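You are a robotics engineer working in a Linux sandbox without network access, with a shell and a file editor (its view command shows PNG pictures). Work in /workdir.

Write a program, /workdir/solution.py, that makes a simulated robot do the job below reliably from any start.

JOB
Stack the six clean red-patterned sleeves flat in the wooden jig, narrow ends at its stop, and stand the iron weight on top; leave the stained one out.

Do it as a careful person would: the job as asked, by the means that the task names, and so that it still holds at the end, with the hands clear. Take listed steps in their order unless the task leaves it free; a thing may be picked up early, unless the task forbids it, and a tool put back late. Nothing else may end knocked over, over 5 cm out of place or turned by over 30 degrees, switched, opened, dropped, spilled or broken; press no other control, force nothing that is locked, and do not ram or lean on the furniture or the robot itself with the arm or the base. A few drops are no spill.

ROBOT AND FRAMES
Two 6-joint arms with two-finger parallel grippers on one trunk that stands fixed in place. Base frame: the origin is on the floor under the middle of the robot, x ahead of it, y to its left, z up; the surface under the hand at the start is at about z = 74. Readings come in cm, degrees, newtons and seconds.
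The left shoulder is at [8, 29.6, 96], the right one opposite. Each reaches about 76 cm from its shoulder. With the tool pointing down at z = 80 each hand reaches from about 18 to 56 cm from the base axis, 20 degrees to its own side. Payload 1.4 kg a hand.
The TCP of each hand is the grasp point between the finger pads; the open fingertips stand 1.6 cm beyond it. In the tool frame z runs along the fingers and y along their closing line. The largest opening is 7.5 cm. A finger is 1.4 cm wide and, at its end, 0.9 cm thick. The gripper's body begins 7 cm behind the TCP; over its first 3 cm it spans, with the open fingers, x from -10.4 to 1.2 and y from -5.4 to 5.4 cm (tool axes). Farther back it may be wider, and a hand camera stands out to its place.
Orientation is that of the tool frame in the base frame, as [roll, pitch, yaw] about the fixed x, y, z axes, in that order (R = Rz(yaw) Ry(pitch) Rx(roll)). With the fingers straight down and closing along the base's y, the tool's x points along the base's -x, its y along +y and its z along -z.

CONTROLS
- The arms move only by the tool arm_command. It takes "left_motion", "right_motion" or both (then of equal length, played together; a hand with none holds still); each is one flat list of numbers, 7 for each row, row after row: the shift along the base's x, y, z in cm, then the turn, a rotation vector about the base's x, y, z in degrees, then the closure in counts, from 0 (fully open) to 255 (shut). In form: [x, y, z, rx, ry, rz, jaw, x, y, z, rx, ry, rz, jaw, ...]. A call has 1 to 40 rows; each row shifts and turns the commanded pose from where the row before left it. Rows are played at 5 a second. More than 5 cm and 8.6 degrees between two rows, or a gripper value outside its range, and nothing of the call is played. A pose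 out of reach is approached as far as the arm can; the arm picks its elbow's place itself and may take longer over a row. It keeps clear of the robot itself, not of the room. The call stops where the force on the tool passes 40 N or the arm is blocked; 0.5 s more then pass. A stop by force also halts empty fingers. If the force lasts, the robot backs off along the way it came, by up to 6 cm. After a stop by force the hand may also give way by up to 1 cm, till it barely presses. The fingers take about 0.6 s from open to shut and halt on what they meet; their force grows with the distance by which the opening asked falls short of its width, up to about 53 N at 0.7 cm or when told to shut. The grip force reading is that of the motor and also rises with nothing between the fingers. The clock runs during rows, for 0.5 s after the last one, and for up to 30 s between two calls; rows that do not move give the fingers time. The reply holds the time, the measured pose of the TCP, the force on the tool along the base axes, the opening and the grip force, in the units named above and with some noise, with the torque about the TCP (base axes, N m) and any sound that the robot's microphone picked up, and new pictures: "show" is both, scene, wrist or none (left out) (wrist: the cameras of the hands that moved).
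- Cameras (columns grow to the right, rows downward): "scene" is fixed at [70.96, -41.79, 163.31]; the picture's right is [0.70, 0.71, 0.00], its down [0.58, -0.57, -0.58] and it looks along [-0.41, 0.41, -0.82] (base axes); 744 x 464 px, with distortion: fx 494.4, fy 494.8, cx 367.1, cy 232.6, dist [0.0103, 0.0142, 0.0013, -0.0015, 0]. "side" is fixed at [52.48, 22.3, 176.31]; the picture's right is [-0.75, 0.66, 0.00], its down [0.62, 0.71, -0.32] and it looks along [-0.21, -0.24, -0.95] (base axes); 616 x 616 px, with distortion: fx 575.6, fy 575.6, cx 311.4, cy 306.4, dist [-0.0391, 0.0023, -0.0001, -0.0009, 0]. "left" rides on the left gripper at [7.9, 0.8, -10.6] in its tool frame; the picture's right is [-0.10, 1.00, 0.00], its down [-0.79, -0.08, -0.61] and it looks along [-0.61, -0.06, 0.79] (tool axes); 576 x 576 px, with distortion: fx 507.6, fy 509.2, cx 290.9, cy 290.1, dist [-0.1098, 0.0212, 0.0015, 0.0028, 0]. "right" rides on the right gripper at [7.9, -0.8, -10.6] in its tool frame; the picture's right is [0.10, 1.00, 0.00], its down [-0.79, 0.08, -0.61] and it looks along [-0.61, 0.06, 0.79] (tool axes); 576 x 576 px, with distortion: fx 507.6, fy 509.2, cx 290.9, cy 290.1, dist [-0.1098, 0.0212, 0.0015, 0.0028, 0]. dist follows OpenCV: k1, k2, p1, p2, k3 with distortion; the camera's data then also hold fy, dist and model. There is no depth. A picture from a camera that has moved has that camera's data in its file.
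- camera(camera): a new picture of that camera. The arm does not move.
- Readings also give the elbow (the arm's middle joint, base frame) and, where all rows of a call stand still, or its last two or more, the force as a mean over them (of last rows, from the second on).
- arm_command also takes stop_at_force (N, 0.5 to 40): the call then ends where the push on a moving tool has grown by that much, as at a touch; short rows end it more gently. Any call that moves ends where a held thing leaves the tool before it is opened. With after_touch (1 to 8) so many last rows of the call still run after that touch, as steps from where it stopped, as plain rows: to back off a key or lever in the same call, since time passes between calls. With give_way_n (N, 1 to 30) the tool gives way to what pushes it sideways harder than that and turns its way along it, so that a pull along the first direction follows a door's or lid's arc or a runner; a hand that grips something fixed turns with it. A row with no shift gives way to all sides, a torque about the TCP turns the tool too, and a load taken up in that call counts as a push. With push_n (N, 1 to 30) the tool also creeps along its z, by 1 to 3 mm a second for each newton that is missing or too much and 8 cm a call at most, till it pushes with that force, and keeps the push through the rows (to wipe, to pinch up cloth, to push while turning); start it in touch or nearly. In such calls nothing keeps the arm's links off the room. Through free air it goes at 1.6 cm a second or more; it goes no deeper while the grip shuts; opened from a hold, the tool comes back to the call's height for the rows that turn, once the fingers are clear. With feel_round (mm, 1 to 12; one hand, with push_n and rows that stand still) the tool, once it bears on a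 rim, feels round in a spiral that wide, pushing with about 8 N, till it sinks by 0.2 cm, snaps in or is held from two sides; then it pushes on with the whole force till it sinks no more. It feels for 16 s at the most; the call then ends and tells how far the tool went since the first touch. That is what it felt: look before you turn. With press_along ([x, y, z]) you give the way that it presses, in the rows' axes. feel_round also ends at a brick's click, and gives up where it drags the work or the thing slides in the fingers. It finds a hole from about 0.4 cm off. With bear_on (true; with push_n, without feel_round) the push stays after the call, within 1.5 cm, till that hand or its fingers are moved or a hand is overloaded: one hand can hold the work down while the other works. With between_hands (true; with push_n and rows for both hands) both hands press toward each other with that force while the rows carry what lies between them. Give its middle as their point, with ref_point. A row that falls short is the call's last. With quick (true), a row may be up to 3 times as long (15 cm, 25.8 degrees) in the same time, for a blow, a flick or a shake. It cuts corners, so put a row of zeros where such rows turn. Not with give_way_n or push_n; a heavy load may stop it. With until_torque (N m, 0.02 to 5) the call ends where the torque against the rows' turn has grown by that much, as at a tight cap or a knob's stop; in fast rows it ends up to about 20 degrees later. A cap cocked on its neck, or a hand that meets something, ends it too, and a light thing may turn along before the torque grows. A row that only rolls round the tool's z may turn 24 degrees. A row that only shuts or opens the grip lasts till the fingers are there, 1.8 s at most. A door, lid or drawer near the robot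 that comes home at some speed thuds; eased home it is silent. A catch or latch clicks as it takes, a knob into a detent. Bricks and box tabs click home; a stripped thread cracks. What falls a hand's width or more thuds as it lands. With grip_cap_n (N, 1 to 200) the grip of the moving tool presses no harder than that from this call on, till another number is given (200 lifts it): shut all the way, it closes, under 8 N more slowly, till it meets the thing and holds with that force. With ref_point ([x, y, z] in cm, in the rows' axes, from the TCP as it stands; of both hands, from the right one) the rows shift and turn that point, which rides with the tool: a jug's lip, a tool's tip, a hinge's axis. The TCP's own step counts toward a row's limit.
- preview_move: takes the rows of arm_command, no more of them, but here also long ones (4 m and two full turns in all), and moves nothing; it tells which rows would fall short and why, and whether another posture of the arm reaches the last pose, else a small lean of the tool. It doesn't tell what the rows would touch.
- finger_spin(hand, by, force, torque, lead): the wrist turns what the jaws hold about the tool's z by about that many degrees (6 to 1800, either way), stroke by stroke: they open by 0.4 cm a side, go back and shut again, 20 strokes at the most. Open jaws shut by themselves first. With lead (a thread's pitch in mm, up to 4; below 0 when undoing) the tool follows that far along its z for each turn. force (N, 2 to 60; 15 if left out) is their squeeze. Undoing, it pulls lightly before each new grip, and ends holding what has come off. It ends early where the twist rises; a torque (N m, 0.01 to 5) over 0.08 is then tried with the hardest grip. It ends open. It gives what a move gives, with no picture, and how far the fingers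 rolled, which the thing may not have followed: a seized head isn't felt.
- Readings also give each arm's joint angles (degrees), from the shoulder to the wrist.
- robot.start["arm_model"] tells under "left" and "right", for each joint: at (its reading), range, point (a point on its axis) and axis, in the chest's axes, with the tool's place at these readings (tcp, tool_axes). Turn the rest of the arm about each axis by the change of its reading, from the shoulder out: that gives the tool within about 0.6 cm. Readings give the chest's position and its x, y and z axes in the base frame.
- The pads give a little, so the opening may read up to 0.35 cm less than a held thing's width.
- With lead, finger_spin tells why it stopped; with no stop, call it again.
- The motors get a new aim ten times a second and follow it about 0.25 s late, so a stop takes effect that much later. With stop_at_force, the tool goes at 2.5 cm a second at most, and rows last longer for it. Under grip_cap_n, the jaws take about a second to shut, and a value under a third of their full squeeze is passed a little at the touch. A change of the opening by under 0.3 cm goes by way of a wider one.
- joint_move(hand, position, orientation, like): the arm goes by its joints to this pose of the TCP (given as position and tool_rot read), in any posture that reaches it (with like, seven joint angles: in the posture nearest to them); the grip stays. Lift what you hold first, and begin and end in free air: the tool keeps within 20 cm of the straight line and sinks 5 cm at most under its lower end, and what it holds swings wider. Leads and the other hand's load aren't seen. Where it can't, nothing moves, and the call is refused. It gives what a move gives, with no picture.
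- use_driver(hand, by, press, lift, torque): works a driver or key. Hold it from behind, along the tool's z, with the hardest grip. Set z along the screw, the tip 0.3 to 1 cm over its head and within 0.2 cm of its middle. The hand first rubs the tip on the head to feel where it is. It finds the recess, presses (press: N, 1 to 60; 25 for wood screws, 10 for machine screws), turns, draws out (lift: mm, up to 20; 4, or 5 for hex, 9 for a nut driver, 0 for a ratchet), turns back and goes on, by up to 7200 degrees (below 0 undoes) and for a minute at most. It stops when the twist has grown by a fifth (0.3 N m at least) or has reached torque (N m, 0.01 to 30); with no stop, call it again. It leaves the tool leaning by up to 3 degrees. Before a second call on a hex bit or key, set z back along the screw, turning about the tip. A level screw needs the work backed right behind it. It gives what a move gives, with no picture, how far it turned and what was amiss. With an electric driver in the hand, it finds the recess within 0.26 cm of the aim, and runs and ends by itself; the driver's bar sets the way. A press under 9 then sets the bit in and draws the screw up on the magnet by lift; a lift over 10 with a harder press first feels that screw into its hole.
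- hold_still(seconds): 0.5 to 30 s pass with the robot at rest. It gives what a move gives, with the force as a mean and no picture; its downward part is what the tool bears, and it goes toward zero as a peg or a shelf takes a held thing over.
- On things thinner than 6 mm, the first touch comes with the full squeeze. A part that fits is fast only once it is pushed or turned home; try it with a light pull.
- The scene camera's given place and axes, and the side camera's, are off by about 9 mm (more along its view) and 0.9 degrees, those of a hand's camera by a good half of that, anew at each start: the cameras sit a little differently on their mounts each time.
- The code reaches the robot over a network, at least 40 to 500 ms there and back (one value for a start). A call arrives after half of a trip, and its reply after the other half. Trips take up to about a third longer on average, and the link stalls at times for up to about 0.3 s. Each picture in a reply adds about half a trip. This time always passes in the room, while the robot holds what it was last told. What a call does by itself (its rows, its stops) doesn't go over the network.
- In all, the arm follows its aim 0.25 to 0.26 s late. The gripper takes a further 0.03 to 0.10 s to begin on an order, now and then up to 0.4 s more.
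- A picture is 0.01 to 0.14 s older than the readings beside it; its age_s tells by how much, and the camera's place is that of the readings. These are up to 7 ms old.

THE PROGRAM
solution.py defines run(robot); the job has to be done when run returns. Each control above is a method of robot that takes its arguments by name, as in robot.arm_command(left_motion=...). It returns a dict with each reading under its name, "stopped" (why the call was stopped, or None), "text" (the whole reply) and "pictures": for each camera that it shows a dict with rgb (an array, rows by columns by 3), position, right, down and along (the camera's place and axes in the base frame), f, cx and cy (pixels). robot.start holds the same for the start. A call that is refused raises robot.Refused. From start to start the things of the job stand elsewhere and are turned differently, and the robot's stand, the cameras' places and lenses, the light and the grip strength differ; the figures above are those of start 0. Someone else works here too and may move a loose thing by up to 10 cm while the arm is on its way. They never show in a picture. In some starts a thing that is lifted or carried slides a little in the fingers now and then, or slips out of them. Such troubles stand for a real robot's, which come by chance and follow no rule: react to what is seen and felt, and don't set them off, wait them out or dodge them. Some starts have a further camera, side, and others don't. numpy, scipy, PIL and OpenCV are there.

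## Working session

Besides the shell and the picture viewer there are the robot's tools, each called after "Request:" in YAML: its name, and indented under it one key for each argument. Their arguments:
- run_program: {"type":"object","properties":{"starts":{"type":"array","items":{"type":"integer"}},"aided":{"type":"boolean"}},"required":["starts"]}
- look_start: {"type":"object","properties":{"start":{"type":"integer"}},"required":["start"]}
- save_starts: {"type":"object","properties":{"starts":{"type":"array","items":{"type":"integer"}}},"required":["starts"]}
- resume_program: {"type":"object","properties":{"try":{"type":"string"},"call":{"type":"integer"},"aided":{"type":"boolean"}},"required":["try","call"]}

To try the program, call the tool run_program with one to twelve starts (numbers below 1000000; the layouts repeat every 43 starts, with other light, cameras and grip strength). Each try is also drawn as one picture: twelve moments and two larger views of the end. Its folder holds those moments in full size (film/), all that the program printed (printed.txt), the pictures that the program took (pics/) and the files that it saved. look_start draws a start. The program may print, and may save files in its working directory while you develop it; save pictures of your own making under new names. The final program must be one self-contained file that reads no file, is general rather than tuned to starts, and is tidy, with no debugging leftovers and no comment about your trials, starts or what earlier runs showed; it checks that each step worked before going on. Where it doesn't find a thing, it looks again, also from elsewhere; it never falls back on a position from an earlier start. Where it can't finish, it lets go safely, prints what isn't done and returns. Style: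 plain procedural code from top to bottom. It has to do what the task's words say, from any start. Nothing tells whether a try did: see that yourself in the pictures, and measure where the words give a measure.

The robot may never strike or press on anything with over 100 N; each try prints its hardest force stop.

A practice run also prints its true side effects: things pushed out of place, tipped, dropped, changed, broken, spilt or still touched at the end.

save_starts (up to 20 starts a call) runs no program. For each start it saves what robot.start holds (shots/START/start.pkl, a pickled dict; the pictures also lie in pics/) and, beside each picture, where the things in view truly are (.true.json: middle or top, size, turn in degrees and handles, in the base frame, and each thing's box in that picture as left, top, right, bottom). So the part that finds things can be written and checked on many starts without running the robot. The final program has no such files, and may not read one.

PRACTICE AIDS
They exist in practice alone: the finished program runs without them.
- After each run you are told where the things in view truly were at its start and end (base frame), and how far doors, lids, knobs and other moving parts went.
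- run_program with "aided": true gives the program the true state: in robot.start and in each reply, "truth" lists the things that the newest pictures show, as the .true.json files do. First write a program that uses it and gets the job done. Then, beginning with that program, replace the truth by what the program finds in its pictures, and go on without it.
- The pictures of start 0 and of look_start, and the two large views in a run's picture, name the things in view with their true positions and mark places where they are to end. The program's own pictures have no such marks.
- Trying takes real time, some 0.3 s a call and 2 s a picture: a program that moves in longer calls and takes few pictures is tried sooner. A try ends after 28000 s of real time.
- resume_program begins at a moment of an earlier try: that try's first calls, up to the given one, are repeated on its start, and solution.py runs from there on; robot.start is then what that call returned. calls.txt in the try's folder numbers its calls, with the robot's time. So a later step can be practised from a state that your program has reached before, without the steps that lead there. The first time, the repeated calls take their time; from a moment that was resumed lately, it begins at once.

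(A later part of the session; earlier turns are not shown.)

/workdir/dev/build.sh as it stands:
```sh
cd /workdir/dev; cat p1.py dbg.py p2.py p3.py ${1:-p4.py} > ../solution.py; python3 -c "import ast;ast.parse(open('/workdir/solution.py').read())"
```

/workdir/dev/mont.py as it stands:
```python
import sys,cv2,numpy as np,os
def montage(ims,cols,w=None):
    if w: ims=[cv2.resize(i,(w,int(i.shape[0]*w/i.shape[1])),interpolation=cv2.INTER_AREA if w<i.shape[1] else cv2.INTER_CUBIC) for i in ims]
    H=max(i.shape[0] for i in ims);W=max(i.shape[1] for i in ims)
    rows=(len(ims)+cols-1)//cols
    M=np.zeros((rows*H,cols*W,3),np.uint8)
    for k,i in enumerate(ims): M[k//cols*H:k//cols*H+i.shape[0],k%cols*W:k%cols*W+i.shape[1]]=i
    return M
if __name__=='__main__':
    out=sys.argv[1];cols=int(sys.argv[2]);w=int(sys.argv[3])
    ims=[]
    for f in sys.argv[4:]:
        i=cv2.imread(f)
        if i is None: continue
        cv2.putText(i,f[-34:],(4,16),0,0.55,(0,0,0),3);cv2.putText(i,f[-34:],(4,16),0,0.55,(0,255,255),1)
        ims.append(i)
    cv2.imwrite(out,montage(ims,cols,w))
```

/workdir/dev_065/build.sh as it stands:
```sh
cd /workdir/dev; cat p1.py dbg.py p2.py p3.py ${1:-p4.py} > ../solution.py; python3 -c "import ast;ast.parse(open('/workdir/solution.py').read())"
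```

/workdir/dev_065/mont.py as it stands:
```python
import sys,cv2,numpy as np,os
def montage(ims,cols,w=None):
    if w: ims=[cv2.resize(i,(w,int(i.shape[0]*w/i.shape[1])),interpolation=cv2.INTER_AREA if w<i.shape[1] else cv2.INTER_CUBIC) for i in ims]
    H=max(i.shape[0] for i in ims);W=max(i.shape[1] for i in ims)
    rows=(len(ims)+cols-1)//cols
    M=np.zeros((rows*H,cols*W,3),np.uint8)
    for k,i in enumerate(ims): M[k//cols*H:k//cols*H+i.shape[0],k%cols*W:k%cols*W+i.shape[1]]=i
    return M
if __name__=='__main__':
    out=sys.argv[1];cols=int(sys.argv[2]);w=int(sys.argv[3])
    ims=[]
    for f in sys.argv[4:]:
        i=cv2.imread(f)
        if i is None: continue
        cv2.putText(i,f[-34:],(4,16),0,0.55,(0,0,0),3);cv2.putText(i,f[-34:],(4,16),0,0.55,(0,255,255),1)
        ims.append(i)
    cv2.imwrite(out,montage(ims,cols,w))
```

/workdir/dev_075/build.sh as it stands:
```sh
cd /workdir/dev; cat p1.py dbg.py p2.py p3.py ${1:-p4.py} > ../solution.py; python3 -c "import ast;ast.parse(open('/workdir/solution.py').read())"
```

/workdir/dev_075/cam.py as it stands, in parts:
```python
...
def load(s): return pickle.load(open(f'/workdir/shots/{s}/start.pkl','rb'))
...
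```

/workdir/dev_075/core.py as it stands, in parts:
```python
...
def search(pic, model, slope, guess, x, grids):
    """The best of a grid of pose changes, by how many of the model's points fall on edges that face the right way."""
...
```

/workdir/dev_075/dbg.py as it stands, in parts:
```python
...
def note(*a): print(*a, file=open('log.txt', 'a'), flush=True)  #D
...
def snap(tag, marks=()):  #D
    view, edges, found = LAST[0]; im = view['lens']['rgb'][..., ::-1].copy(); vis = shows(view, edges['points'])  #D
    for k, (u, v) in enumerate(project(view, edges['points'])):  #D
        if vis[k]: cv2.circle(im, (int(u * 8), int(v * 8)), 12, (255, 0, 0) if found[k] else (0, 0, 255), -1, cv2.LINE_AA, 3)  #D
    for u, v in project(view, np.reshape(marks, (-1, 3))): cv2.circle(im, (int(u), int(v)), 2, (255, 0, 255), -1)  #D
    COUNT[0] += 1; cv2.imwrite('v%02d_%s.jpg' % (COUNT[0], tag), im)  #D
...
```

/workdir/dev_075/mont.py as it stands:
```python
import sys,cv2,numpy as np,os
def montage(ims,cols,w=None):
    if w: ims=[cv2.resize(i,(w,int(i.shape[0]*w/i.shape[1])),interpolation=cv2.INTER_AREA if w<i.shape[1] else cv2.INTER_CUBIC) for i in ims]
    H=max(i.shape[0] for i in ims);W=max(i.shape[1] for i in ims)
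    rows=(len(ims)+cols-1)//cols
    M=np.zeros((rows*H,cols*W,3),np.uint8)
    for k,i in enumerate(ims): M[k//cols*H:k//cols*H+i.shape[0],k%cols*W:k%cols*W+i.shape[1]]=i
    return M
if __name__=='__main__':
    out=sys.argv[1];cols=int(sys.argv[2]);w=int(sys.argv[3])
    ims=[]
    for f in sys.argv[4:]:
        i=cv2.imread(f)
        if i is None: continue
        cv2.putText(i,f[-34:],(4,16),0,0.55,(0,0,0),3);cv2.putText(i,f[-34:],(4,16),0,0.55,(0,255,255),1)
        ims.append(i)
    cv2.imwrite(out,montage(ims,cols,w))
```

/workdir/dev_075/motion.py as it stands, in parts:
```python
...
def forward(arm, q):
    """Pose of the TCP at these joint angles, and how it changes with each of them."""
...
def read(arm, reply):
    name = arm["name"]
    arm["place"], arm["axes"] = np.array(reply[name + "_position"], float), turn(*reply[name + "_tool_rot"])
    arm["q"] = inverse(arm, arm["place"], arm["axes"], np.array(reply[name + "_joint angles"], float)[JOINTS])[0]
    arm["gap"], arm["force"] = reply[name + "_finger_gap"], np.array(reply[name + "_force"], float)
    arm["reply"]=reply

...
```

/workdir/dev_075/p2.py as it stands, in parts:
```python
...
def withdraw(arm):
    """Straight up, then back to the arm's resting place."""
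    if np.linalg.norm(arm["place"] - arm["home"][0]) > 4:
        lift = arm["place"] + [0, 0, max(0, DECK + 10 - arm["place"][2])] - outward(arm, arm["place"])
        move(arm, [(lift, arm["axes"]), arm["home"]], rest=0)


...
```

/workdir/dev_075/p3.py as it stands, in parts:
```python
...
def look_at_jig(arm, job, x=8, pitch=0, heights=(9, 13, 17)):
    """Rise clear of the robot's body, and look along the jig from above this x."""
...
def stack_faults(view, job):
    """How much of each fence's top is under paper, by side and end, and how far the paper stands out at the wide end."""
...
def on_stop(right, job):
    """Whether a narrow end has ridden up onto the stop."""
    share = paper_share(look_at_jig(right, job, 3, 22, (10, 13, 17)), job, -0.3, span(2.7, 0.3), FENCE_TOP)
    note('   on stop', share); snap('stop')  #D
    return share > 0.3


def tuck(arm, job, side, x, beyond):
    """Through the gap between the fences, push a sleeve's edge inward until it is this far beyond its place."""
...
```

View /workdir/runs/075_start98/film.png

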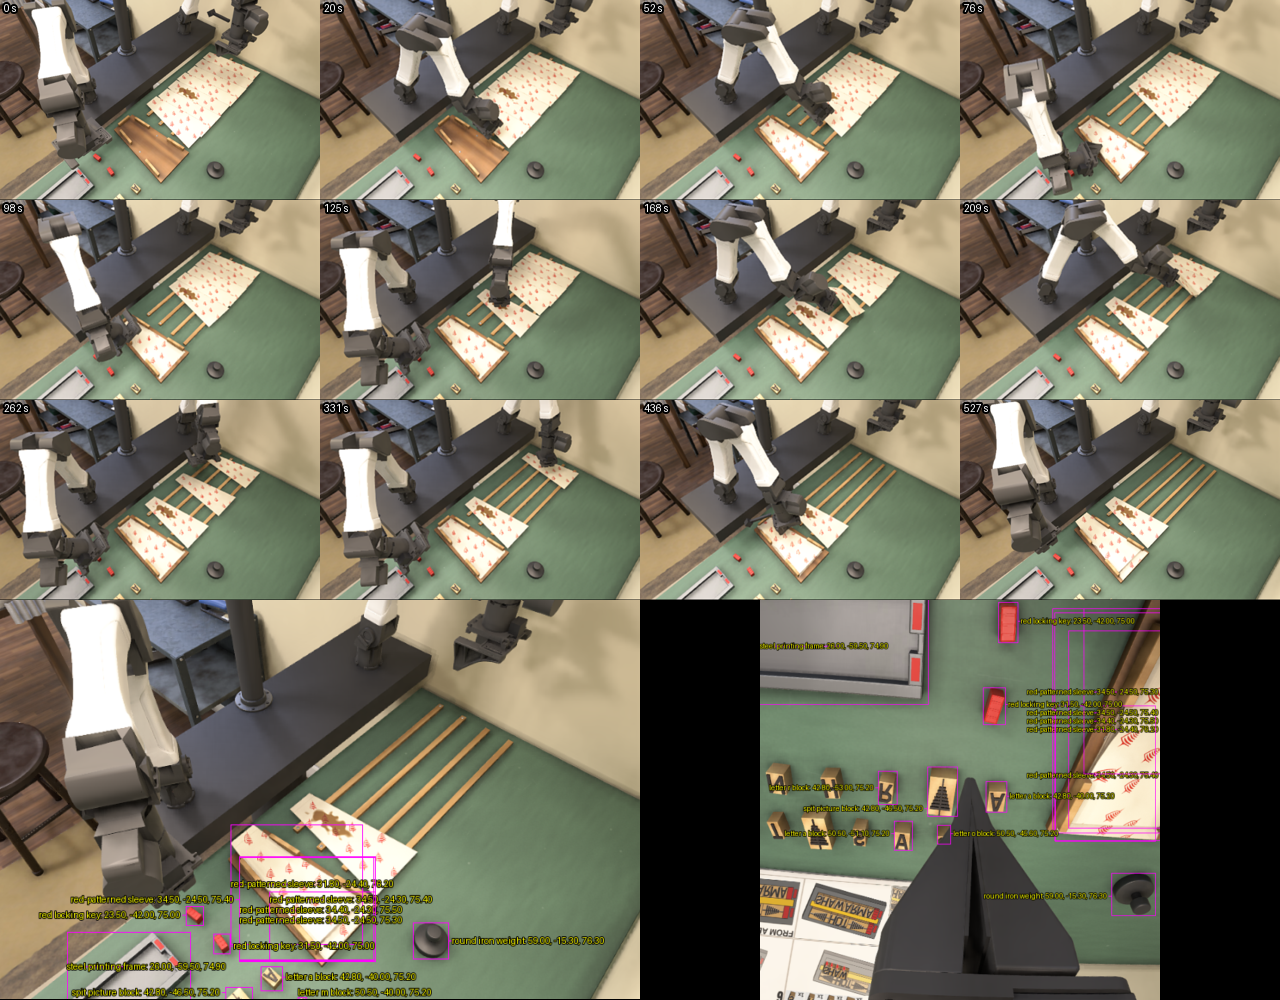

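```bash
cd /workdir && ls runs/075_start98/*.jpg | tail -14; python3 dev/mont.py dev/a.png 4 440 $(ls runs/075_start98/v*.jpg | grep -E "check|stop" | tail -12)
```

```text
runs/075_start98/v25_sleeve6.jpg
runs/075_start98/v26_sleeve6.jpg
runs/075_start98/v27_sleeve6.jpg
runs/075_start98/v28_sleeve6.jpg
runs/075_start98/v29_sleeve6.jpg
runs/075_start98/v30_check.jpg
runs/075_start98/v31_check.jpg
runs/075_start98/v32_check.jpg
runs/075_start98/v33_check.jpg
runs/075_start98/v34_check.jpg
runs/075_start98/v35_stop.jpg
runs/075_start98/v36_check.jpg
runs/075_start98/v37_check.jpg
runs/075_start98/v38_stop.jpg
```

View /workdir/dev/a.png

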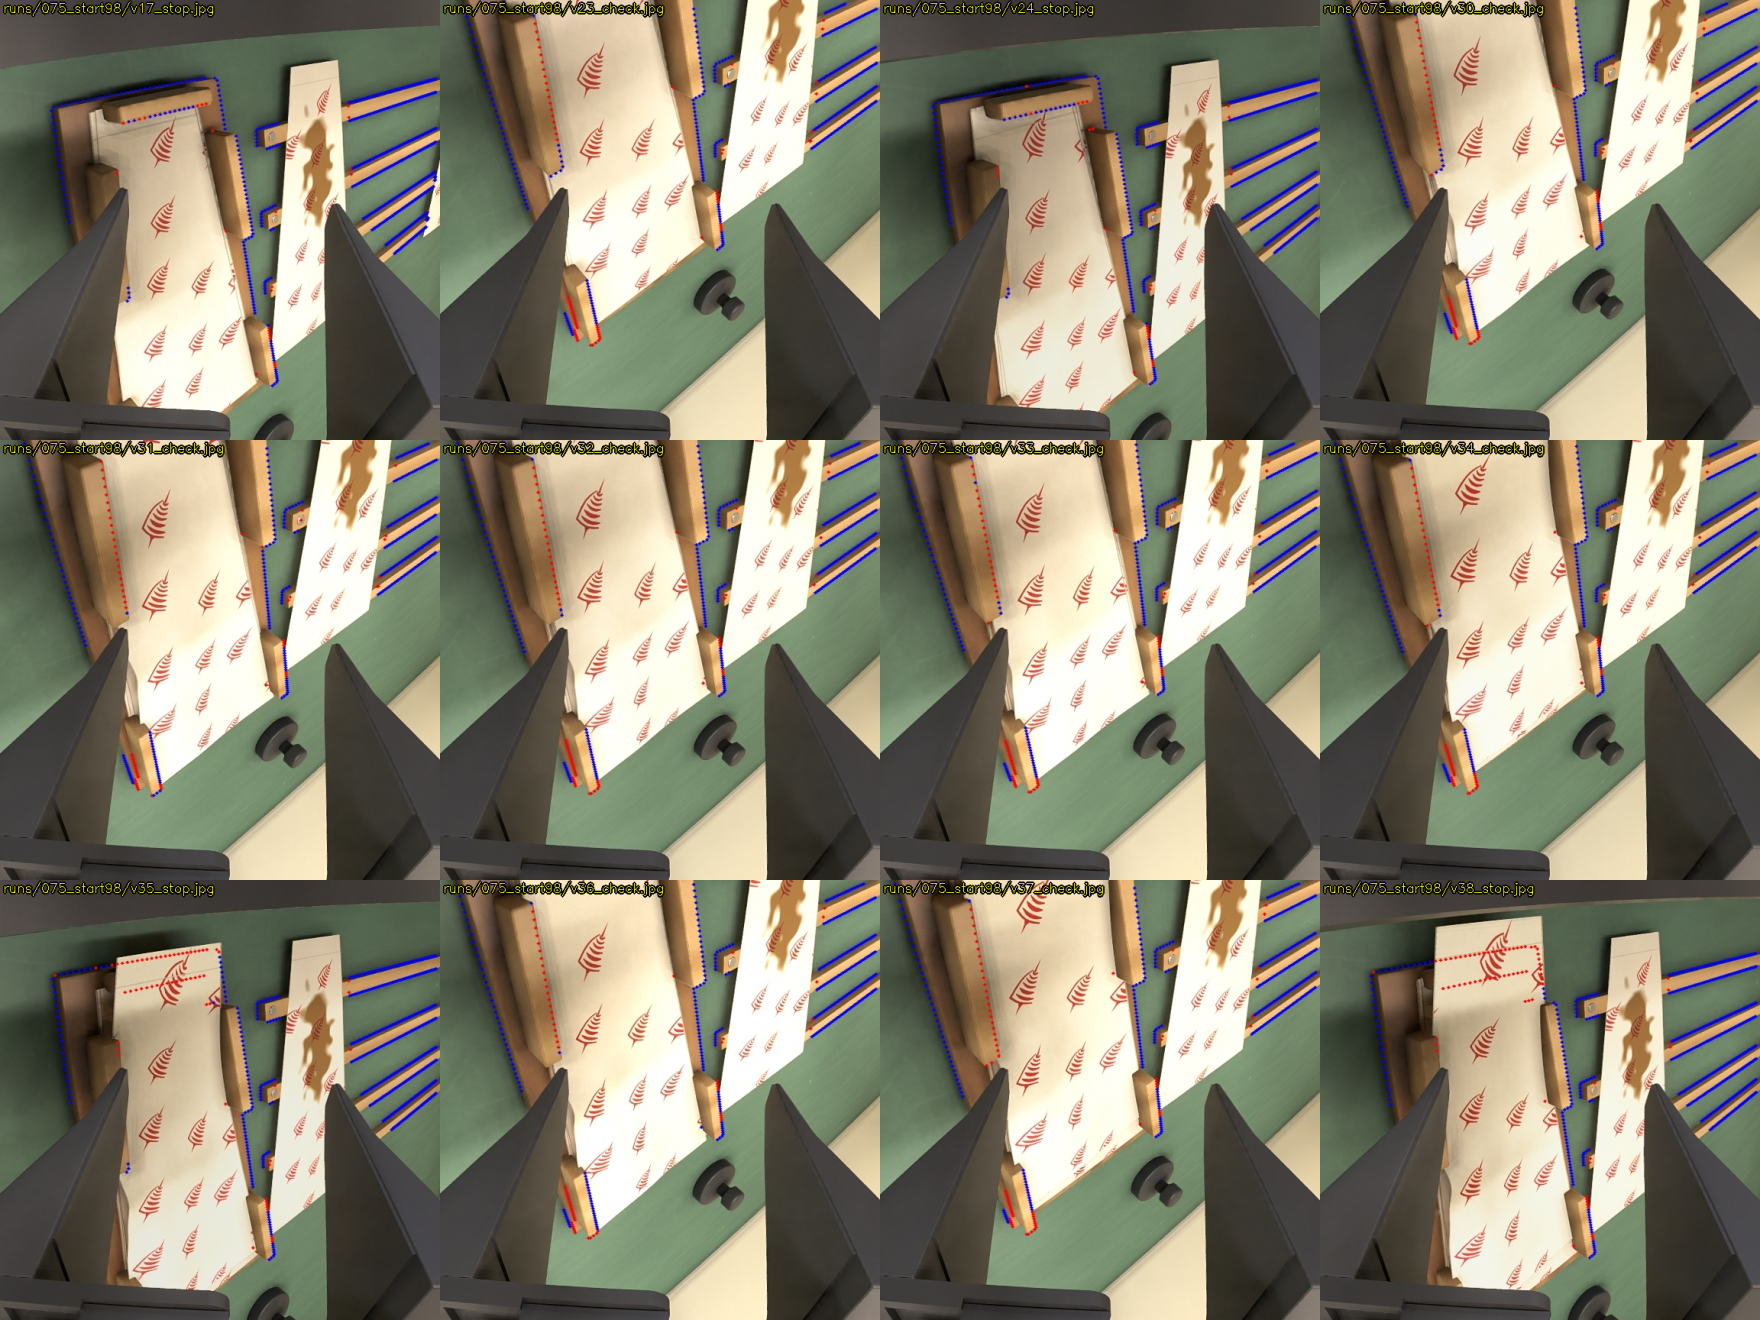

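```bash
cd /workdir && ls runs/075_start98/pics | tail -30 | tr '\n' ' '; grep -n "dump\|faults" runs/075_start98/log.txt | tail -24; ls runs/075_start98/film; python3 - <<'E'
import cv2, numpy as np
ims=[]
for n in ('v23_check','v30_check','v31_check','v32_check','v33_check','v34_check'):
    im=cv2.imread('/workdir/runs/075_start98/%s.jpg'%n)[200:480,130:400]
    im=cv2.resize(im,None,fx=2.2,fy=2.2,interpolation=cv2.INTER_CUBIC); cv2.putText(im,n,(5,20),0,0.7,(0,0,255),2); ims.append(im)
cv2.imwrite('/workdir/dev/a.png',np.vstack([np.hstack(ims[:3]),np.hstack(ims[3:])]))
E
```

```text
194_left.json 194_left.png 203_left.json 203_left.png 212_left.json 212_left.png 220_left.json 220_left.png 223_right.json 223_right.png 240_right.json 240_right.png 241_right.json 241_right.png 249_right.json 249_right.png 259_right.json 259_right.png 268_right.json 268_right.png 277_right.json 277_right.png 278_right.json 278_right.png 286_right.json 286_right.png 294_right.json 294_right.png 295_right.json 295_right.png 315:   faults [0.05 0.   0.01 0.01] [0.25 0.25 0.25 0.15 0.15 0.15 0.05 0.05 0.05]
317:   dump 31
324:   dump 32
341:   dump 33
358:   dump 34
375:   dump 35
380:   dump 36
403:   dump 37
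406:   dump 38
409:   faults [0.05 0.02 0.01 0.01] [1.45 1.45 1.35 1.25 1.05 0.95 0.95 0.95 0.95]
445:   dump 39
448:   faults [0.01 0.   0.01 0.01] [1.85 1.85 1.85 1.75 1.55 1.45 1.35 1.35 1.35]
464:   dump 40
467:   faults [0.02 0.   0.01 0.  ] [1.35 1.35 1.35 1.25 1.05 0.95 0.95 0.95 0.85]
483:   dump 41
486:   faults [0.02 0.   0.02 0.  ] [1.55 1.55 1.45 1.35 1.25 1.15 1.25 1.15 1.25]
500:   dump 42
505:   faults [0.01 0.02 0.01 0.01] [0.35 0.35 0.35 0.35 0.35 0.25 0.25 0.25 0.25]
507:   dump 43
522:   dump 44
525:   faults [0.01 0.   0.01 0.  ] [2.15 2.05 1.95 1.95 1.75 1.55 1.35 1.35 1.35]
539:   dump 45
544:   faults [0.01 0.   0.01 0.01] [ 0.05  0.05  0.05  0.05  0.05 -0.05 -0.05 -0.05 -0.05]
546:   dump 46
00_0s.png
01_20s.png
02_52s.png
03_76s.png
04_98s.png
05_125s.png
06_168s.png
07_209s.png
08_262s.png
09_331s.png
10_436s.png
11_527s.png
```

View /workdir/dev/a.png

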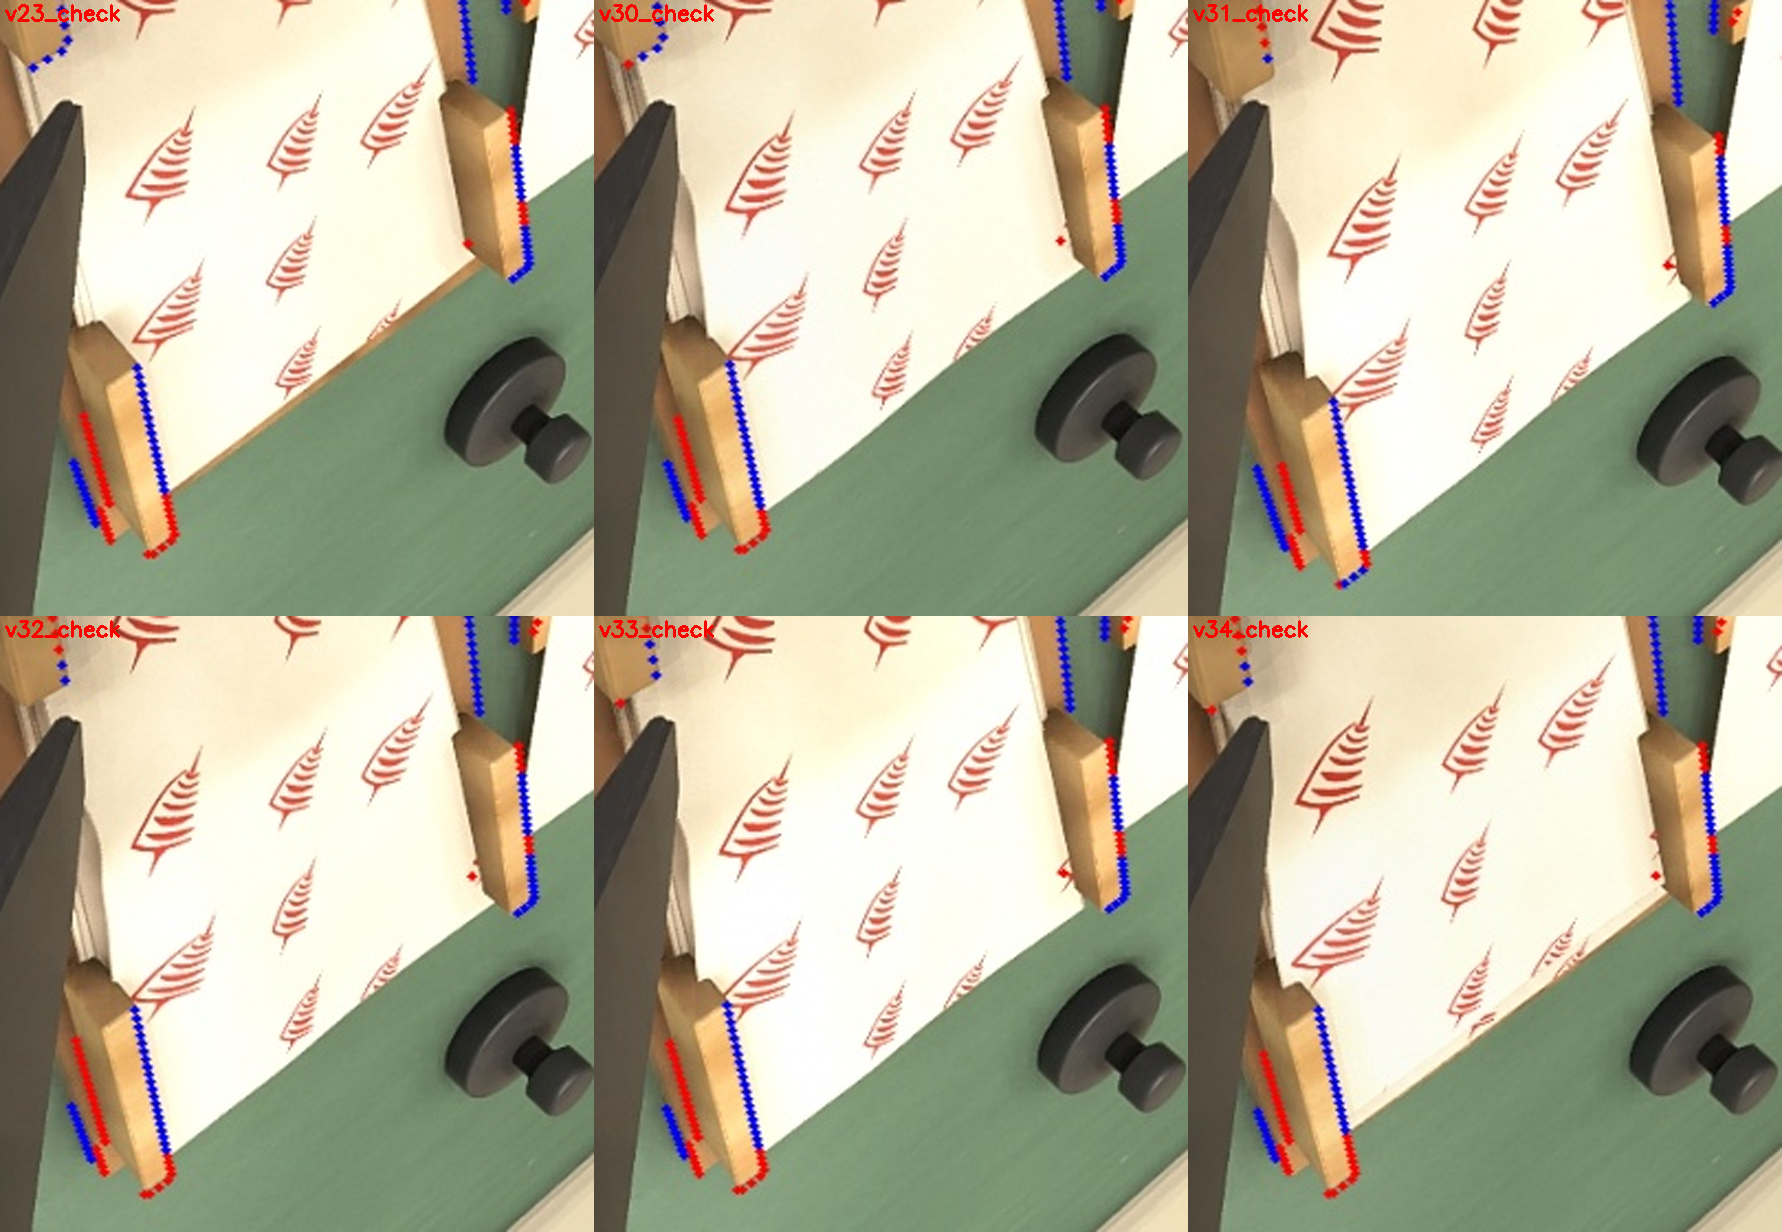

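```bash
cd /workdir && cat dev/p4_snag.py | head -60; for r in 93 102 104; do echo "=== $r"; grep -v dump runs/075_start$r/log.txt | grep -B7 -A8 "ROWS" | grep -vE "^left_|^right_(grip|torque|elbow|finger)|^chest" | cut -c1-230; done
```

```text
def trial(arm, job, k, rail=11.0, dy=-1.5, press=1.2, dhead=0, lean=8, opening=0, way=-3.0, dx=0.35):
    jig = job["jig"]
    find_sleeve(arm, job, k)
    s = relative(jig, job["row"][k]); start = job["row"][k]
    crossing = s[1] + (rail - s[0]) * np.tan(np.radians(s[2]))
    point = into(s, (rail + dx, crossing + dy, 0))
    goal = start + [0, way, 0]
    w = outof(goal, point) - outof(start, point); midway = outof(start, point) + w / 2
    heading = -max(-bearing(arm, midway), 75 * ramp(midway[0], 36.5, 26.5)) - start[2] + dhead
    press0 = press
    press *= min(1, np.linalg.norm(from_shoulder(arm, midway)) / 39) ** 1.5
    tilt = (0, -lean, heading)
    x, y, z = np.add(point, [0, 0, 0]) + turn(z=heading) @ turn(y=-lean) @ [0.2, 0, 0]
    at = lambda pose, p: (tip_at(pose, p, tilt))
    move(arm, [at(start, (x, y, z + 5))], opening, rest=0)
    arrive(arm, at(start, (x, y, z + arm["level"] + 1.4)), 0.5)
    arm["level"] = touch(arm, start, (x, y, z + arm["level"] - min(0.7, press)), tilt) - z
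    f0 = arm["force"]
    z += arm["level"]
    ahead = -press * give(arm, w)
    x, y = tip_of(arm, start)[:2]; p0 = arm["place"]
    place, axes = at(goal, (x, y, z))
    move(arm, [(place + ahead, axes)], step=1.2, free=False)
    f1, moved = arm["force"], arm["place"] - p0
    low = arm["place"]
    move(arm, [(low + [0, 0, 3], axes)], step=2, rest=2, free=False)
    note('TRIAL', dict(rail=rail, dy=dy, press=press0, dhead=dhead, lean=lean, opening=opening, dx=dx), 'sleeve', s, 'pt', point[:2], 'lvl %.2f' % arm["level"], 'F0', f0, 'moved', moved, 'F', f1, 'lift %.1f' % (arm["place"][2] - low[2]), arm["force"][2])
    lift_off(arm, axes)
    job["row"][k] = start + np.r_[moved[:2], 0]
    return np.linalg.norm(moved[:2]) > 1.5


def run(robot):
    import pickle
    left, job = pickle.load(open('/workdir/runs/072_start86/d21.pkl', 'rb'))
    left["robot"] = robot
    read(left, robot.start)
    left["aim"] = forward(left, left["motors"])[:2]
    job["row"][4] = absolute(job["jig"], (0.65, 44.2, -0.85))
    note('start', left["place"], left["gap"])
    for options in TRIALS:
        trial(left, job, 4, **options)


TRIALS = [{}, dict(press=0.4), dict(dy=1.5), dict(rail=18.0), dict(rail=4.0), dict(way=3), {}]
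=== 93
  mv r t 189.8 err [-0.11  0.09  0.01] [-0.01 -0.15  0.13] F [-6.3 -5.   2.2] gap 3.42 
   slid [-0.1   0.49  0.21]
  mv r t 191.2 err [ 0.   -0.08  0.07] [ 0.   -0.09  0.12] F [-6.  -6.3  1.2] gap 3.42 
   slid [0.01 1.42 0.24]
  mv r t 193.3 err [-0.23 -0.17 -0.26] [-1.11  0.64  0.09] F [1.1 1.7 3.7] gap 3.42 
   shut 15.5 [15.39 -2.17  1.42] 0.15
  mv r t 196.4 err [-0.23  2.24 -5.68] [-0.7   0.56  0.45] F [ 0.8 -0.5  0.1] gap 0.15 stopped in row 5 (right hand): the force on the tool passed its limit at 40 N (the readings are from after the stop); the commanded pose is now
   ROWS [[ -0.06  -0.29   2.77  -0.38  -1.27   0.89 255.  ]
 [ -0.01  -0.34   1.24   0.09  -0.13  -0.12 255.  ]
 [ -0.06  -0.65   1.43  -0.    -0.03  -0.01 255.  ]
 [ -0.06  -0.64   1.43  -0.    -0.03  -0.01 255.  ]
 [ -0.05  -0.64   1.43  -0.    -0.03  -0.01 255.  ]
 [ -0.05  -0.63   1.43  -0.    -0.03  -0.01 255.  ]] [33.4, 42.4, 0.0, 110.2, -24.2, 64.5, 59.5] t: 196.4
=== 102
  mv r t 58.1 err [ 0.06 -0.08  0.15] [ 0.02 -0.1  -0.01] F [-3.9 -5.   1.9] gap 3.38 
   slid [0.06 0.32 0.35]
  mv r t 59.7 err [ 0.04 -0.14 -0.04] [ 0.04 -0.18  0.08] F [-3.5 -4.9  2.3] gap 3.38 
   slid [0.05 1.36 0.13]
  mv r t 62.1 err [-0.14 -0.25 -0.48] [-1.07  0.83  0.18] F [1.  1.2 2.5] gap 3.38 
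   shut 15.21 [15.21 -2.18  0.97] 0.17
  mv r t 65.3 err [-0.19  2.47 -7.29] [-0.61  0.07  0.47] F [-2.  -1.3  3.8] gap 0.17 stopped in row 4 (right hand): the force on the tool passed its limit at 40 N (the readings are from after the stop); the commanded pose is now 
   ROWS [[  0.22  -0.35   2.18  -0.44  -1.69   0.37 255.  ]
 [ -0.29  -0.26   1.51   0.36   0.09   0.34 255.  ]
 [ -0.07  -0.64   1.41   0.02  -0.05  -0.02 255.  ]
 [ -0.07  -0.64   1.41   0.02  -0.06  -0.02 255.  ]
 [ -0.06  -0.63   1.41   0.02  -0.06  -0.02 255.  ]
 [  0.64  -0.27   2.1    0.63  -1.25  -0.02 255.  ]] [31.8, 31.1, 0.0, 141.5, -43.3, 62.3, 61.1] t: 65.3
=== 104
   drag [-0.01  7.83 -1.69] [11.75  1.5   0.  ] (0, -16, np.float64(-46.37063756156382))
  mv l t 403.2 err [-1.39  1.59 -1.33] [ 3.36  2.86 -0.38] F [ 6.9 -6.8 -2.4] gap 0.02 
  mv l t 404.7 err [-0.48  0.57 -0.26] [0.27 0.15 0.02] F [0.7 0.1 2.3] gap 0.02 
  mv l t 406.0 err [0.06 0.08 0.  ] [-0.13 -0.29  0.12] F [-6.   7.8  1.4] gap 0.02 
  mv l t 407.6 err [-0.06  0.13  0.87] [0.13 0.28 0.06] F [-4.5  4.5  6.7] gap 0.02 
   touch [-0.06  0.13 -0.15] -1.0228722219645785
  mv l t 409.1 err [ 0.69 -1.9   1.37] [0.13 0.14 0.53] F [ 5.1 -6.   1. ] gap 0.02 stopped in row 3 (left hand): the force on the tool passed its limit at 40 N (the readings are from after the stop); the commanded pose is now the
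   ROWS [[  0.63   0.76   2.5   -1.76  -1.77  -0.21 255.  ]
 [ -0.23   1.01  -0.63  -0.04  -0.16  -0.2  255.  ]
 [  0.     0.     0.     0.     0.     0.   255.  ]] [48.2, 57.5, 0.0, 66.0, 39.1, 91.7, 4.2] t: 409.1
```

```bash
cd /workdir && tail -n +195 runs/075_start98/calls.txt | head -30 | cut -c1-160; grep -h "faults" runs/07[025]_*/log.txt | sed 's/.*\] \[//; s/\]//' | awk '{printf "%.2f %.2f\n", $5, $1-$9}' | sort -n | awk '{a[NR]=$0} END{print NR; for(i=1;i<=NR;i++) if (i%12==0 || i>NR-45) printf "%s | ", a[i]; print ""}'
```

```text
195 393.6 s arm_command
196 395.3 s arm_command
197 398.2 s arm_command
198 399.7 s arm_command
199 401.7 s arm_command
200 404.1 s arm_command
201 406.9 s arm_command
202 410.7 s arm_command
203 412.1 s arm_command
204 413.6 s arm_command
205 415.0 s arm_command
206 416.5 s arm_command
207 418.0 s arm_command
208 422.7 s arm_command
209 426.2 s arm_command
210 427.7 s arm_command
211 429.1 s arm_command
212 430.5 s arm_command
213 432.2 s arm_command
214 433.8 s arm_command
215 435.5 s arm_command
216 436.7 s arm_command
217 440.7 s arm_command
218 444.7 s arm_command
219 446.2 s arm_command
220 447.8 s arm_command
221 449.2 s arm_command
222 450.9 s arm_command
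223 452.6 s arm_command
224 454.3 s arm_command
199
-0.15 -0.40 | -0.05 -0.10 | -0.05 0.00 | 0.05 -0.10 | 0.05 -0.10 | 0.05 0.00 | 0.05 0.10 | 0.15 -0.10 | 0.15 0.00 | 0.15 0.10 | 0.15 0.70 | 0.25 0.00 | 0.25 0.30 | 0.35 -0.10 | 0.35 -0.10 | 0.35 -0.10 | 0.35 -0.10 | 0.35 -0.10 | 0.35 -0.20 | 0.35 0.00 | 0.35 0.00 | 0.35 0.00 | 0.35 0.00 | 0.35 0.00 | 0.35 0.10 | 0.35 0.30 | 0.45 -0.10 | 0.45 -0.10 | 0.45 -0.60 | 0.45 0.00 | 0.45 0.00 | 0.45 0.00 | 0.45 0.00 | 0.45 0.00 | 0.45 0.10 | 0.45 0.10 | 0.45 0.20 | 0.55 -0.10 | 0.55 -0.10 | 0.55 -0.10 | 0.55 0.00 | 0.55 0.00 | 0.65 -0.10 | 0.65 -0.10 | 0.65 -0.20 | 0.65 0.00 | 0.75 0.10 | 0.85 0.50 | 0.95 0.50 | 1.05 0.50 | 1.05 0.50 | 1.05 0.60 | 1.25 0.30 | 1.25 0.60 | 1.45 -0.10 | 1.55 0.50 | 1.75 0.80 | 
```

```bash
cd /workdir && python3 - <<'E'
import glob,re,numpy as np
for f in sorted(glob.glob('runs/0[4-7]*/log.txt')):
    seq=[];k=None
    for l in open(f):
        if l.startswith('SLEEVE'):
            if any(x[1] for x in seq): print(f.split('/')[1],k,' '.join(x[0] for x in seq))
            seq=[];k=l.split()[1]
        m=re.match(r'\s*faults \[(.*?)\] \[(.*?)\]',l)
        if m:
            c=np.array(m[1].split(),float);e=np.array(m[2].split(),float)
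            s=e[0]-e[-1]; g=np.median(e)
            seq.append(('(c%.2f g%.2f s%.1f)'%(c.max(),g,s),abs(s)>0.29 or g>0.55 or c.max()>0.3))
        elif seq and 'drag [' in l and '(7, 0' in l or '(9, 0' in l or '(12, 0' in l: seq.append(('D'+re.search(r'drag \[\s*(\S+)',l)[1],False))
        elif 'on stop' in l: seq.append(('stop%.1f'%float(l.split()[2]),False))
        elif seq and 'touch' in l and re.search(r'-1.8$',l.strip()): seq.append(('TUCK',False))
    if any(x[1] for x in seq): print(f.split('/')[1],k,' '.join(x[0] for x in seq))
E
```

```text
046_start0 0 (c0.28 g13.00 s-5.0)
046_start0 1 (c0.10 g13.50 s-5.0)
046_start0 3 (c0.10 g13.00 s-4.0)
046_start0 4 (c0.11 g13.00 s-5.0)
046_start0 5 (c0.12 g13.00 s-4.0)
046_start0 6 (c0.11 g13.00 s-4.0)
046_start11 0 (c0.20 g14.50 s-3.0)
046_start11 1 (c0.12 g15.50 s-5.0)
046_start11 3 (c0.09 g15.00 s-3.0)
046_start11 4 (c0.15 g14.50 s-3.0)
046_start11 5 (c0.15 g15.00 s-3.0)
046_start11 6 (c0.13 g15.00 s-4.0)
046_start13 0 (c1.02 g15.00 s-3.0)
046_start13 1 (c0.16 g13.50 s-4.0)
046_start13 3 (c0.20 g14.00 s-4.0)
046_start13 4 (c0.59 g13.50 s-4.0)
046_start13 5 (c1.67 g14.00 s-4.0)
046_start13 6 (c1.41 g13.50 s-4.0)
051_start2 0 (c0.16 g12.50 s-4.0)
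051_start2 1 (c0.20 g12.00 s-5.0) (c0.14 g12.50 s-4.0)
051_start2 3 (c0.20 g12.00 s-5.0)
051_start4 0 (c0.15 g15.50 s-5.0)
051_start4 1 (c0.12 g15.50 s-4.0)
051_start4 3 (c0.11 g15.00 s-4.0)
051_start4 4 (c0.10 g15.00 s-5.0)
051_start4 5 (c0.09 g15.00 s-4.0)
051_start4 6 (c0.13 g14.50 s-5.0)
053_start2 0 (c0.14 g12.50 s-5.0)
053_start2 1 (c0.17 g12.50 s-4.0)
053_start2 3 (c0.21 g12.50 s-4.0)
053_start2 4 (c0.19 g13.00 s-3.0)
053_start2 5 (c0.16 g13.00 s-3.0)
053_start2 6 (c0.19 g12.00 s-4.0)
053_start4 0 (c0.14 g15.50 s-5.0)
053_start4 1 (c0.11 g16.00 s-3.0)
053_start4 3 (c0.14 g16.00 s-4.0)
053_start4 4 (c0.12 g16.00 s-4.0)
053_start4 5 (c0.17 g14.50 s-5.0)
053_start4 6 (c0.18 g15.50 s-5.0)
054_start11 0 (c0.20 g15.00 s-4.0)
054_start11 1 (c0.13 g15.00 s-2.0)
054_start11 3 (c0.14 g14.50 s-3.0)
054_start11 4 (c0.12 g15.00 s-2.0)
054_start11 5 (c0.18 g14.50 s-3.0)
054_start11 6 (c0.19 g15.00 s-4.0)
054_start15 0 (c1.00 g15.50 s0.0)
054_start15 1 (c1.00 g14.50 s-2.0)
054_start15 3 (c0.18 g14.00 s-5.0)
054_start15 4 (c0.19 g14.00 s-4.0)
054_start15 5 (c0.61 g14.00 s-5.0)
054_start28 0 (c0.24 g15.00 s-3.0)
054_start28 1 (c0.23 g14.50 s-3.0) (c0.25 g14.50 s-4.0)
054_start28 3 (c0.25 g15.00 s-2.0)
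054_start28 4 (c0.21 g14.50 s-3.0)
054_start28 5 (c0.25 g14.50 s-3.0)
054_start28 6 (c0.29 g14.50 s-3.0)
054_start5 0 (c0.99 g15.50 s-3.0)
054_start5 1 (c6.26 g15.50 s-3.0) TUCK (c1.77 g15.50 s-4.0)
054_start5 3 (c0.54 g15.00 s-2.0)
054_start5 4 (c0.95 g15.50 s-3.0)
054_start5 5 (c4.76 g15.50 s-3.0)
054_start5 6 (c0.18 g15.00 s-2.0)
054_start8 0 (c0.57 g15.00 s-4.0)
054_start8 1 (c0.80 g14.50 s-4.0)
054_start8 3 (c0.47 g14.50 s-3.0)
054_start8 4 (c0.63 g14.00 s-4.0)
054_start8 5 (c0.44 g14.00 s-4.0)
054_start8 6 (c13.90 g14.50 s-4.0) TUCK (c0.48 g13.50 s-4.0)
054_start9 0 (c0.32 g14.50 s-3.0)
054_start9 1 (c0.17 g14.50 s-4.0)
054_start9 3 (c0.15 g14.50 s-3.0)
054_start9 4 (c0.15 g14.50 s-3.0)
054_start9 5 (c0.15 g14.50 s-4.0)
054_start9 6 (c0.21 g14.50 s-3.0)
060_start15 0 (c1.00 g15.00 s0.0) (c0.28 g14.50 s-3.0)
060_start15 1 (c0.17 g14.50 s-5.0)
060_start15 3 (c1.00 g14.00 s-4.0)
060_start15 4 (c0.99 g15.00 s-4.0)
060_start15 5 (c0.62 g16.00 s0.0)
060_start15 6 (c2.53 g8.50 s-15.0) (c0.69 g14.50 s-4.0)
060_start16 0 (c0.31 g14.00 s-5.0)
060_start16 1 (c0.32 g13.50 s-5.0)
060_start16 3 (c0.26 g14.00 s-4.0)
060_start16 4 (c0.27 g14.00 s-4.0)
060_start16 5 (c0.32 g14.50 s-3.0)
060_start16 6 (c0.21 g14.50 s-3.0)
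060_start22 0 (c1.00 g16.00 s0.0)
060_start22 1 (c0.92 g16.00 s0.0)
060_start22 3 (c0.85 g16.00 s0.0)
060_start22 4 (c15.83 g16.00 s0.0) TUCK (c0.19 g14.50 s-3.0)
060_start22 5 (c0.83 g16.00 s0.0)
060_start22 6 (c0.90 g16.00 s0.0)
061_start15 0 (c0.02 g1.25 s-0.3) D-1.35 (c0.01 g0.45 s-0.1) stop0.0
061_start15 1 (c0.01 g1.35 s0.1) D-1.45 (c0.01 g0.65 s0.0) stop0.0
061_start15 3 (c0.01 g2.05 s-0.3) D-2.15 (c0.01 g0.45 s-0.1) stop0.0
061_start15 4 (c0.01 g1.75 s0.3) D-1.85 (c0.01 g0.35 s-0.1) stop1.0 D1.4 (c0.01 g1.45 s0.0) D-1.7 (c0.01 g0.15 s-0.1) stop0.0
061_start15 5 (c0.02 g2.05 s-0.4) D-2.15 (c0.01 g-0.05 s-0.2) stop0.0
061_start15 6 (c0.05 g1.15 s-0.1) D-1.25 (c0.01 g0.45 s0.1) stop0.0
062_start12 5 (c0.01 g0.25 s0.3) stop0.0
062_start13 4 (c0.01 g0.65 s-0.2) D-0.75 (c0.02 g0.05 s0.0) stop0.0
062_start3 0 (c0.01 g-0.05 s-0.4) stop0.0
065_start43 0 (c0.01 g-0.15 s-0.4) stop0.0
065_start45 4 (c0.04 g0.75 s-0.3) D-0.85 (c0.05 g0.05 s-0.1) stop0.0
065_start46 0 (c0.06 g0.15 s-0.5) stop0.0
065_start46 1 (c0.99 g0.85 s2.3) TUCK (c0.09 g0.15 s-0.1) stop0.0
065_start46 3 (c0.90 g0.75 s1.9) TUCK (c0.01 g0.05 s0.0) stop0.0
065_start46 4 (c0.90 g0.65 s2.1) TUCK (c0.01 g0.05 s-0.1) stop0.0
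065_start46 5 (c0.90 g0.65 s1.8) TUCK (c0.04 g0.35 s0.0) stop0.0
065_start46 6 (c0.84 g0.45 s1.0) TUCK (c0.01 g0.65 s0.4) D-0.75 (c0.03 g0.35 s0.2) stop0.0
065_start47 0 (c0.00 g-0.15 s-0.3) stop0.0
065_start48 0 (c0.01 g-0.05 s-0.4) stop0.0
065_start51 0 (c0.01 g0.65 s-0.1) D-0.75 (c0.02 g0.35 s0.0) stop0.0
065_start51 1 (c0.02 g0.65 s0.0) D-0.75 (c0.03 g0.25 s-0.1) stop0.0
065_start51 6 (c0.01 g0.85 s0.1) D-0.95
065_start56 0 (c0.01 g-0.15 s-0.4) stop0.0
065_start62 0 (c0.01 g0.15 s0.3) stop0.0
065_start62 5 (c0.01 g0.25 s0.3) stop0.0
070_start46 6 (c0.03 g1.45 s-0.1) D-1.55 (c0.04 g0.25 s-0.1) stop0.0
070_start55 0 (c0.03 g-0.05 s-0.4) stop0.0
070_start55 5 (c0.02 g0.75 s-0.2) D-0.85 (c0.02 g0.15 s-0.1) stop0.0
070_start59 4 (c0.01 g0.15 s0.4) stop0.0
070_start72 1 (c0.02 g0.65 s0.1) D-0.75 (c0.01 g0.15 s0.1) stop0.0
072_start100 1 (c0.01 g0.75 s-0.1) D-0.85 (c0.01 g0.25 s-0.1) stop0.0
072_start55 5 (c0.01 g0.85 s0.5) D-0.95 (c0.02 g0.75 s0.5) D-1. (c0.02 g0.95 s0.6) D-1.35 (c0.02 g0.95 s0.6) stop0.0
072_start63 5 (c0.02 g0.15 s0.3) stop0.0
072_start86 0 (c0.00 g-0.25 s-0.3) stop0.0
072_start86 3 (c0.01 g-0.15 s-0.3) stop0.0
072_start91 5 (c0.02 g0.65 s-0.1) D-0.75 (c0.02 g0.05 s-0.1) stop0.0
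072_start99 0 (c0.01 g-0.05 s-0.4) stop0.0
075_start102 5 (c0.01 g0.25 s0.3) stop0.0
075_start104 4 (c0.01 g0.05 s-0.3) stop0.0
075_start86 0 (c0.00 g-0.25 s-0.4) stop0.0
075_start92 0 (c0.01 g-0.15 s-0.4) stop0.0
075_start92 5 (c0.04 g0.35 s0.3) stop0.0
075_start93 5 (c0.47 g0.15 s0.7) TUCK (c0.01 g0.45 s-0.6) stop0.0
075_start93 6 (c0.02 g0.05 s0.3) stop0.0
075_start97 5 (c0.01 g0.25 s0.3) stop0.0
075_start98 1 (c0.06 g0.65 s0.0) D-0.75 (c0.05 g0.05 s0.0) stop0.0
075_start98 6 (c0.05 g1.05 s0.5) D-1.15 (c0.01 g1.55 s0.5) D-1.8 (c0.02 g1.05 s0.5) D-1.45 (c0.02 g1.25 s0.3) D-1.8 (c0.02 g0.35 s0.1) stop1.0 D1.4 (c0.01 g1.75 s0.8) D-2.45 (c0.01 g0.05 s0.1) stop1.0 D1.4
```

```bash
cd /workdir && cat > dev/p4_lean.py <<'E'


def corners(robot, tag):
    rep = robot.camera(camera='scene')
    ts = sorted({tuple(t['centre']): t for t in rep['truth'] if 'sleeve' in t['name'] and t['name'][0] == 'r'}.values(), key=lambda t: -t['centre'][2])
    for t in ts[:2]:
        note('   CORN', tag, np.array(t['centre']), t['top_z'], *np.array(t['corners']))


def run(robot):
    import pickle
    right, job = pickle.load(open('/workdir/runs/075_start98/d38.pkl', 'rb'))
    right["robot"] = robot
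    read(right, robot.start)
    right["aim"] = forward(right, right["motors"])[:2]
    corners(robot, 'start')
    stack_faults(look_at_jig(right, job), job); snap('check')
    on_stop(right, job)
    corners(robot, 'looked')
    tuck(right, job, -1, 15.3, 0.3)
    stack_faults(look_at_jig(right, job), job); snap('check')
    on_stop(right, job)
    corners(robot, 'tucked')
    withdraw(right)
    corners(robot, 'end')
E
sh dev/build.sh p4_lean.py
```

```text
(no output)
```

Request:
resume_program:
  try: "075_start98"
  call: 201
  aided: true

```text
start 98: the program ran to its end; ended at 427 s after 17 calls; force stops 0; side effects: none; picture: runs/076_start98/film.png
truly, at the start (base frame, cm): red-patterned sleeve middle [33.4, 34.2, 75.0]; red-patterned sleeve middle [33.7, 26.9, 75.0]; red-patterned sleeve middle [34.0, 20.1, 75.0]; red-patterned sleeve middle [33.4, 12.9, 75.0]; red-patterned sleeve middle [34.0, -1.1, 75.0]; red-patterned sleeve middle [33.4, -8.2, 75.0]; round iron weight middle [59.0, -15.3, 76.3], turned -180.0 degrees; red locking key middle [23.5, -42.0, 75.0], turned -83.0 degrees; red locking key middle [31.5, -42.0, 75.0], turned -98.0 degrees; stained red-patterned sleeve middle [33.7, 6.1, 75.0]; steel printing frame middle [26.0, -59.5, 74.9], turned -90.0 degrees; spit picture block middle [42.8, -46.5, 75.2], turned -2.0 degrees; letter a block middle [42.8, -40.0, 75.2], turned -87.0 degrees; letter r block middle [42.8, -53.0, 75.2], turned -96.0 degrees; letter o block middle [50.5, -45.6, 75.2], turned -85.0 degrees; letter m block middle [50.5, -40.0, 75.2], turned -94.0 degrees
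truly, at the end (base frame, cm): red-patterned sleeve middle [33.6, -24.1, 75.5]; red-patterned sleeve middle [33.6, -24.0, 75.5]; red-patterned sleeve middle [33.6, -24.3, 75.4]; red-patterned sleeve middle [33.5, -24.9, 75.4]; red-patterned sleeve middle [33.5, -24.7, 75.3]; red-patterned sleeve middle [33.5, -24.4, 75.2]; round iron weight middle [59.0, -15.3, 76.3], turned -180.0 degrees; red locking key middle [23.5, -42.0, 75.0], turned -83.0 degrees; red locking key middle [31.5, -42.0, 75.0], turned -98.0 degrees; steel printing frame middle [26.0, -59.5, 74.9], turned -90.0 degrees; spit picture block middle [42.8, -46.5, 75.2], turned -2.0 degrees; letter a block middle [42.8, -40.0, 75.2], turned -87.0 degrees; letter r block middle [42.8, -53.0, 75.2], turned -96.0 degrees; letter o block middle [50.5, -45.6, 75.2], turned -85.0 degrees; letter m block middle [50.5, -40.0, 75.2], turned -94.0 degrees; letter a block middle [50.5, -51.1, 75.2], turned 88.0 degrees
```

```bash
cd /workdir && grep -E "CORN|faults|on stop|HELD" runs/076_start98/log.txt | cut -c1-220; python3 dev/mont.py dev/a.png 4 440 runs/076_start98/v*.jpg
```

```text
   CORN start [ 33.5 -24.6  75.5] 75.6 [ 19.7 -22.3  75.5] [ 19.9 -27.9  75.5] [ 46.8 -30.1  75.5] [ 46.4 -18.1  75.5]
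   CORN start [ 33.5 -24.5  75.5] 75.5 [ 19.8 -22.2  75.5] [ 19.9 -27.8  75.5] [ 46.8 -30.1  75.5] [ 46.4 -18.1  75.4]
   faults [0.01 0.01 0.01 0.  ] [ 0.25  0.25  0.15  0.15  0.15  0.05 -0.05  0.05  0.05]
   on stop 0.0
   CORN looked [ 33.5 -24.6  75.5] 75.6 [ 19.7 -22.3  75.5] [ 19.9 -27.9  75.5] [ 46.8 -30.1  75.5] [ 46.4 -18.1  75.5]
   CORN looked [ 33.5 -24.5  75.5] 75.5 [ 19.8 -22.2  75.5] [ 19.9 -27.8  75.5] [ 46.8 -30.1  75.5] [ 46.4 -18.1  75.4]
     HELD tucked tip [15.  -5.3  0.2] NF [-0.1 19.5  0.3] NN [-0.1 13.9  0.3] WN [26.6 10.6  0.3] WF [26.7 22.6  0.4] C [13.6 16.7  0.3]
   faults [0.01 0.   0.01 0.  ] [0.15 0.25 0.25 0.25 0.25 0.15 0.25 0.25 0.25]
   on stop 0.0
   CORN tucked [ 33.6 -24.1  75.5] 75.6 [ 19.9 -21.4  75.5] [ 19.9 -27.   75.5] [ 46.7 -30.   75.5] [ 46.6 -18.   75.5]
   CORN tucked [ 33.6 -24.   75.5] 75.5 [ 19.9 -21.3  75.4] [ 19.9 -26.9  75.5] [ 46.7 -30.   75.5] [ 46.7 -18.   75.4]
   CORN end [ 33.6 -24.1  75.5] 75.6 [ 19.9 -21.4  75.5] [ 19.9 -27.   75.5] [ 46.7 -30.   75.5] [ 46.6 -18.   75.5]
   CORN end [ 33.6 -24.   75.5] 75.5 [ 19.9 -21.3  75.4] [ 19.9 -26.9  75.5] [ 46.7 -30.   75.5] [ 46.7 -18.   75.4]
```

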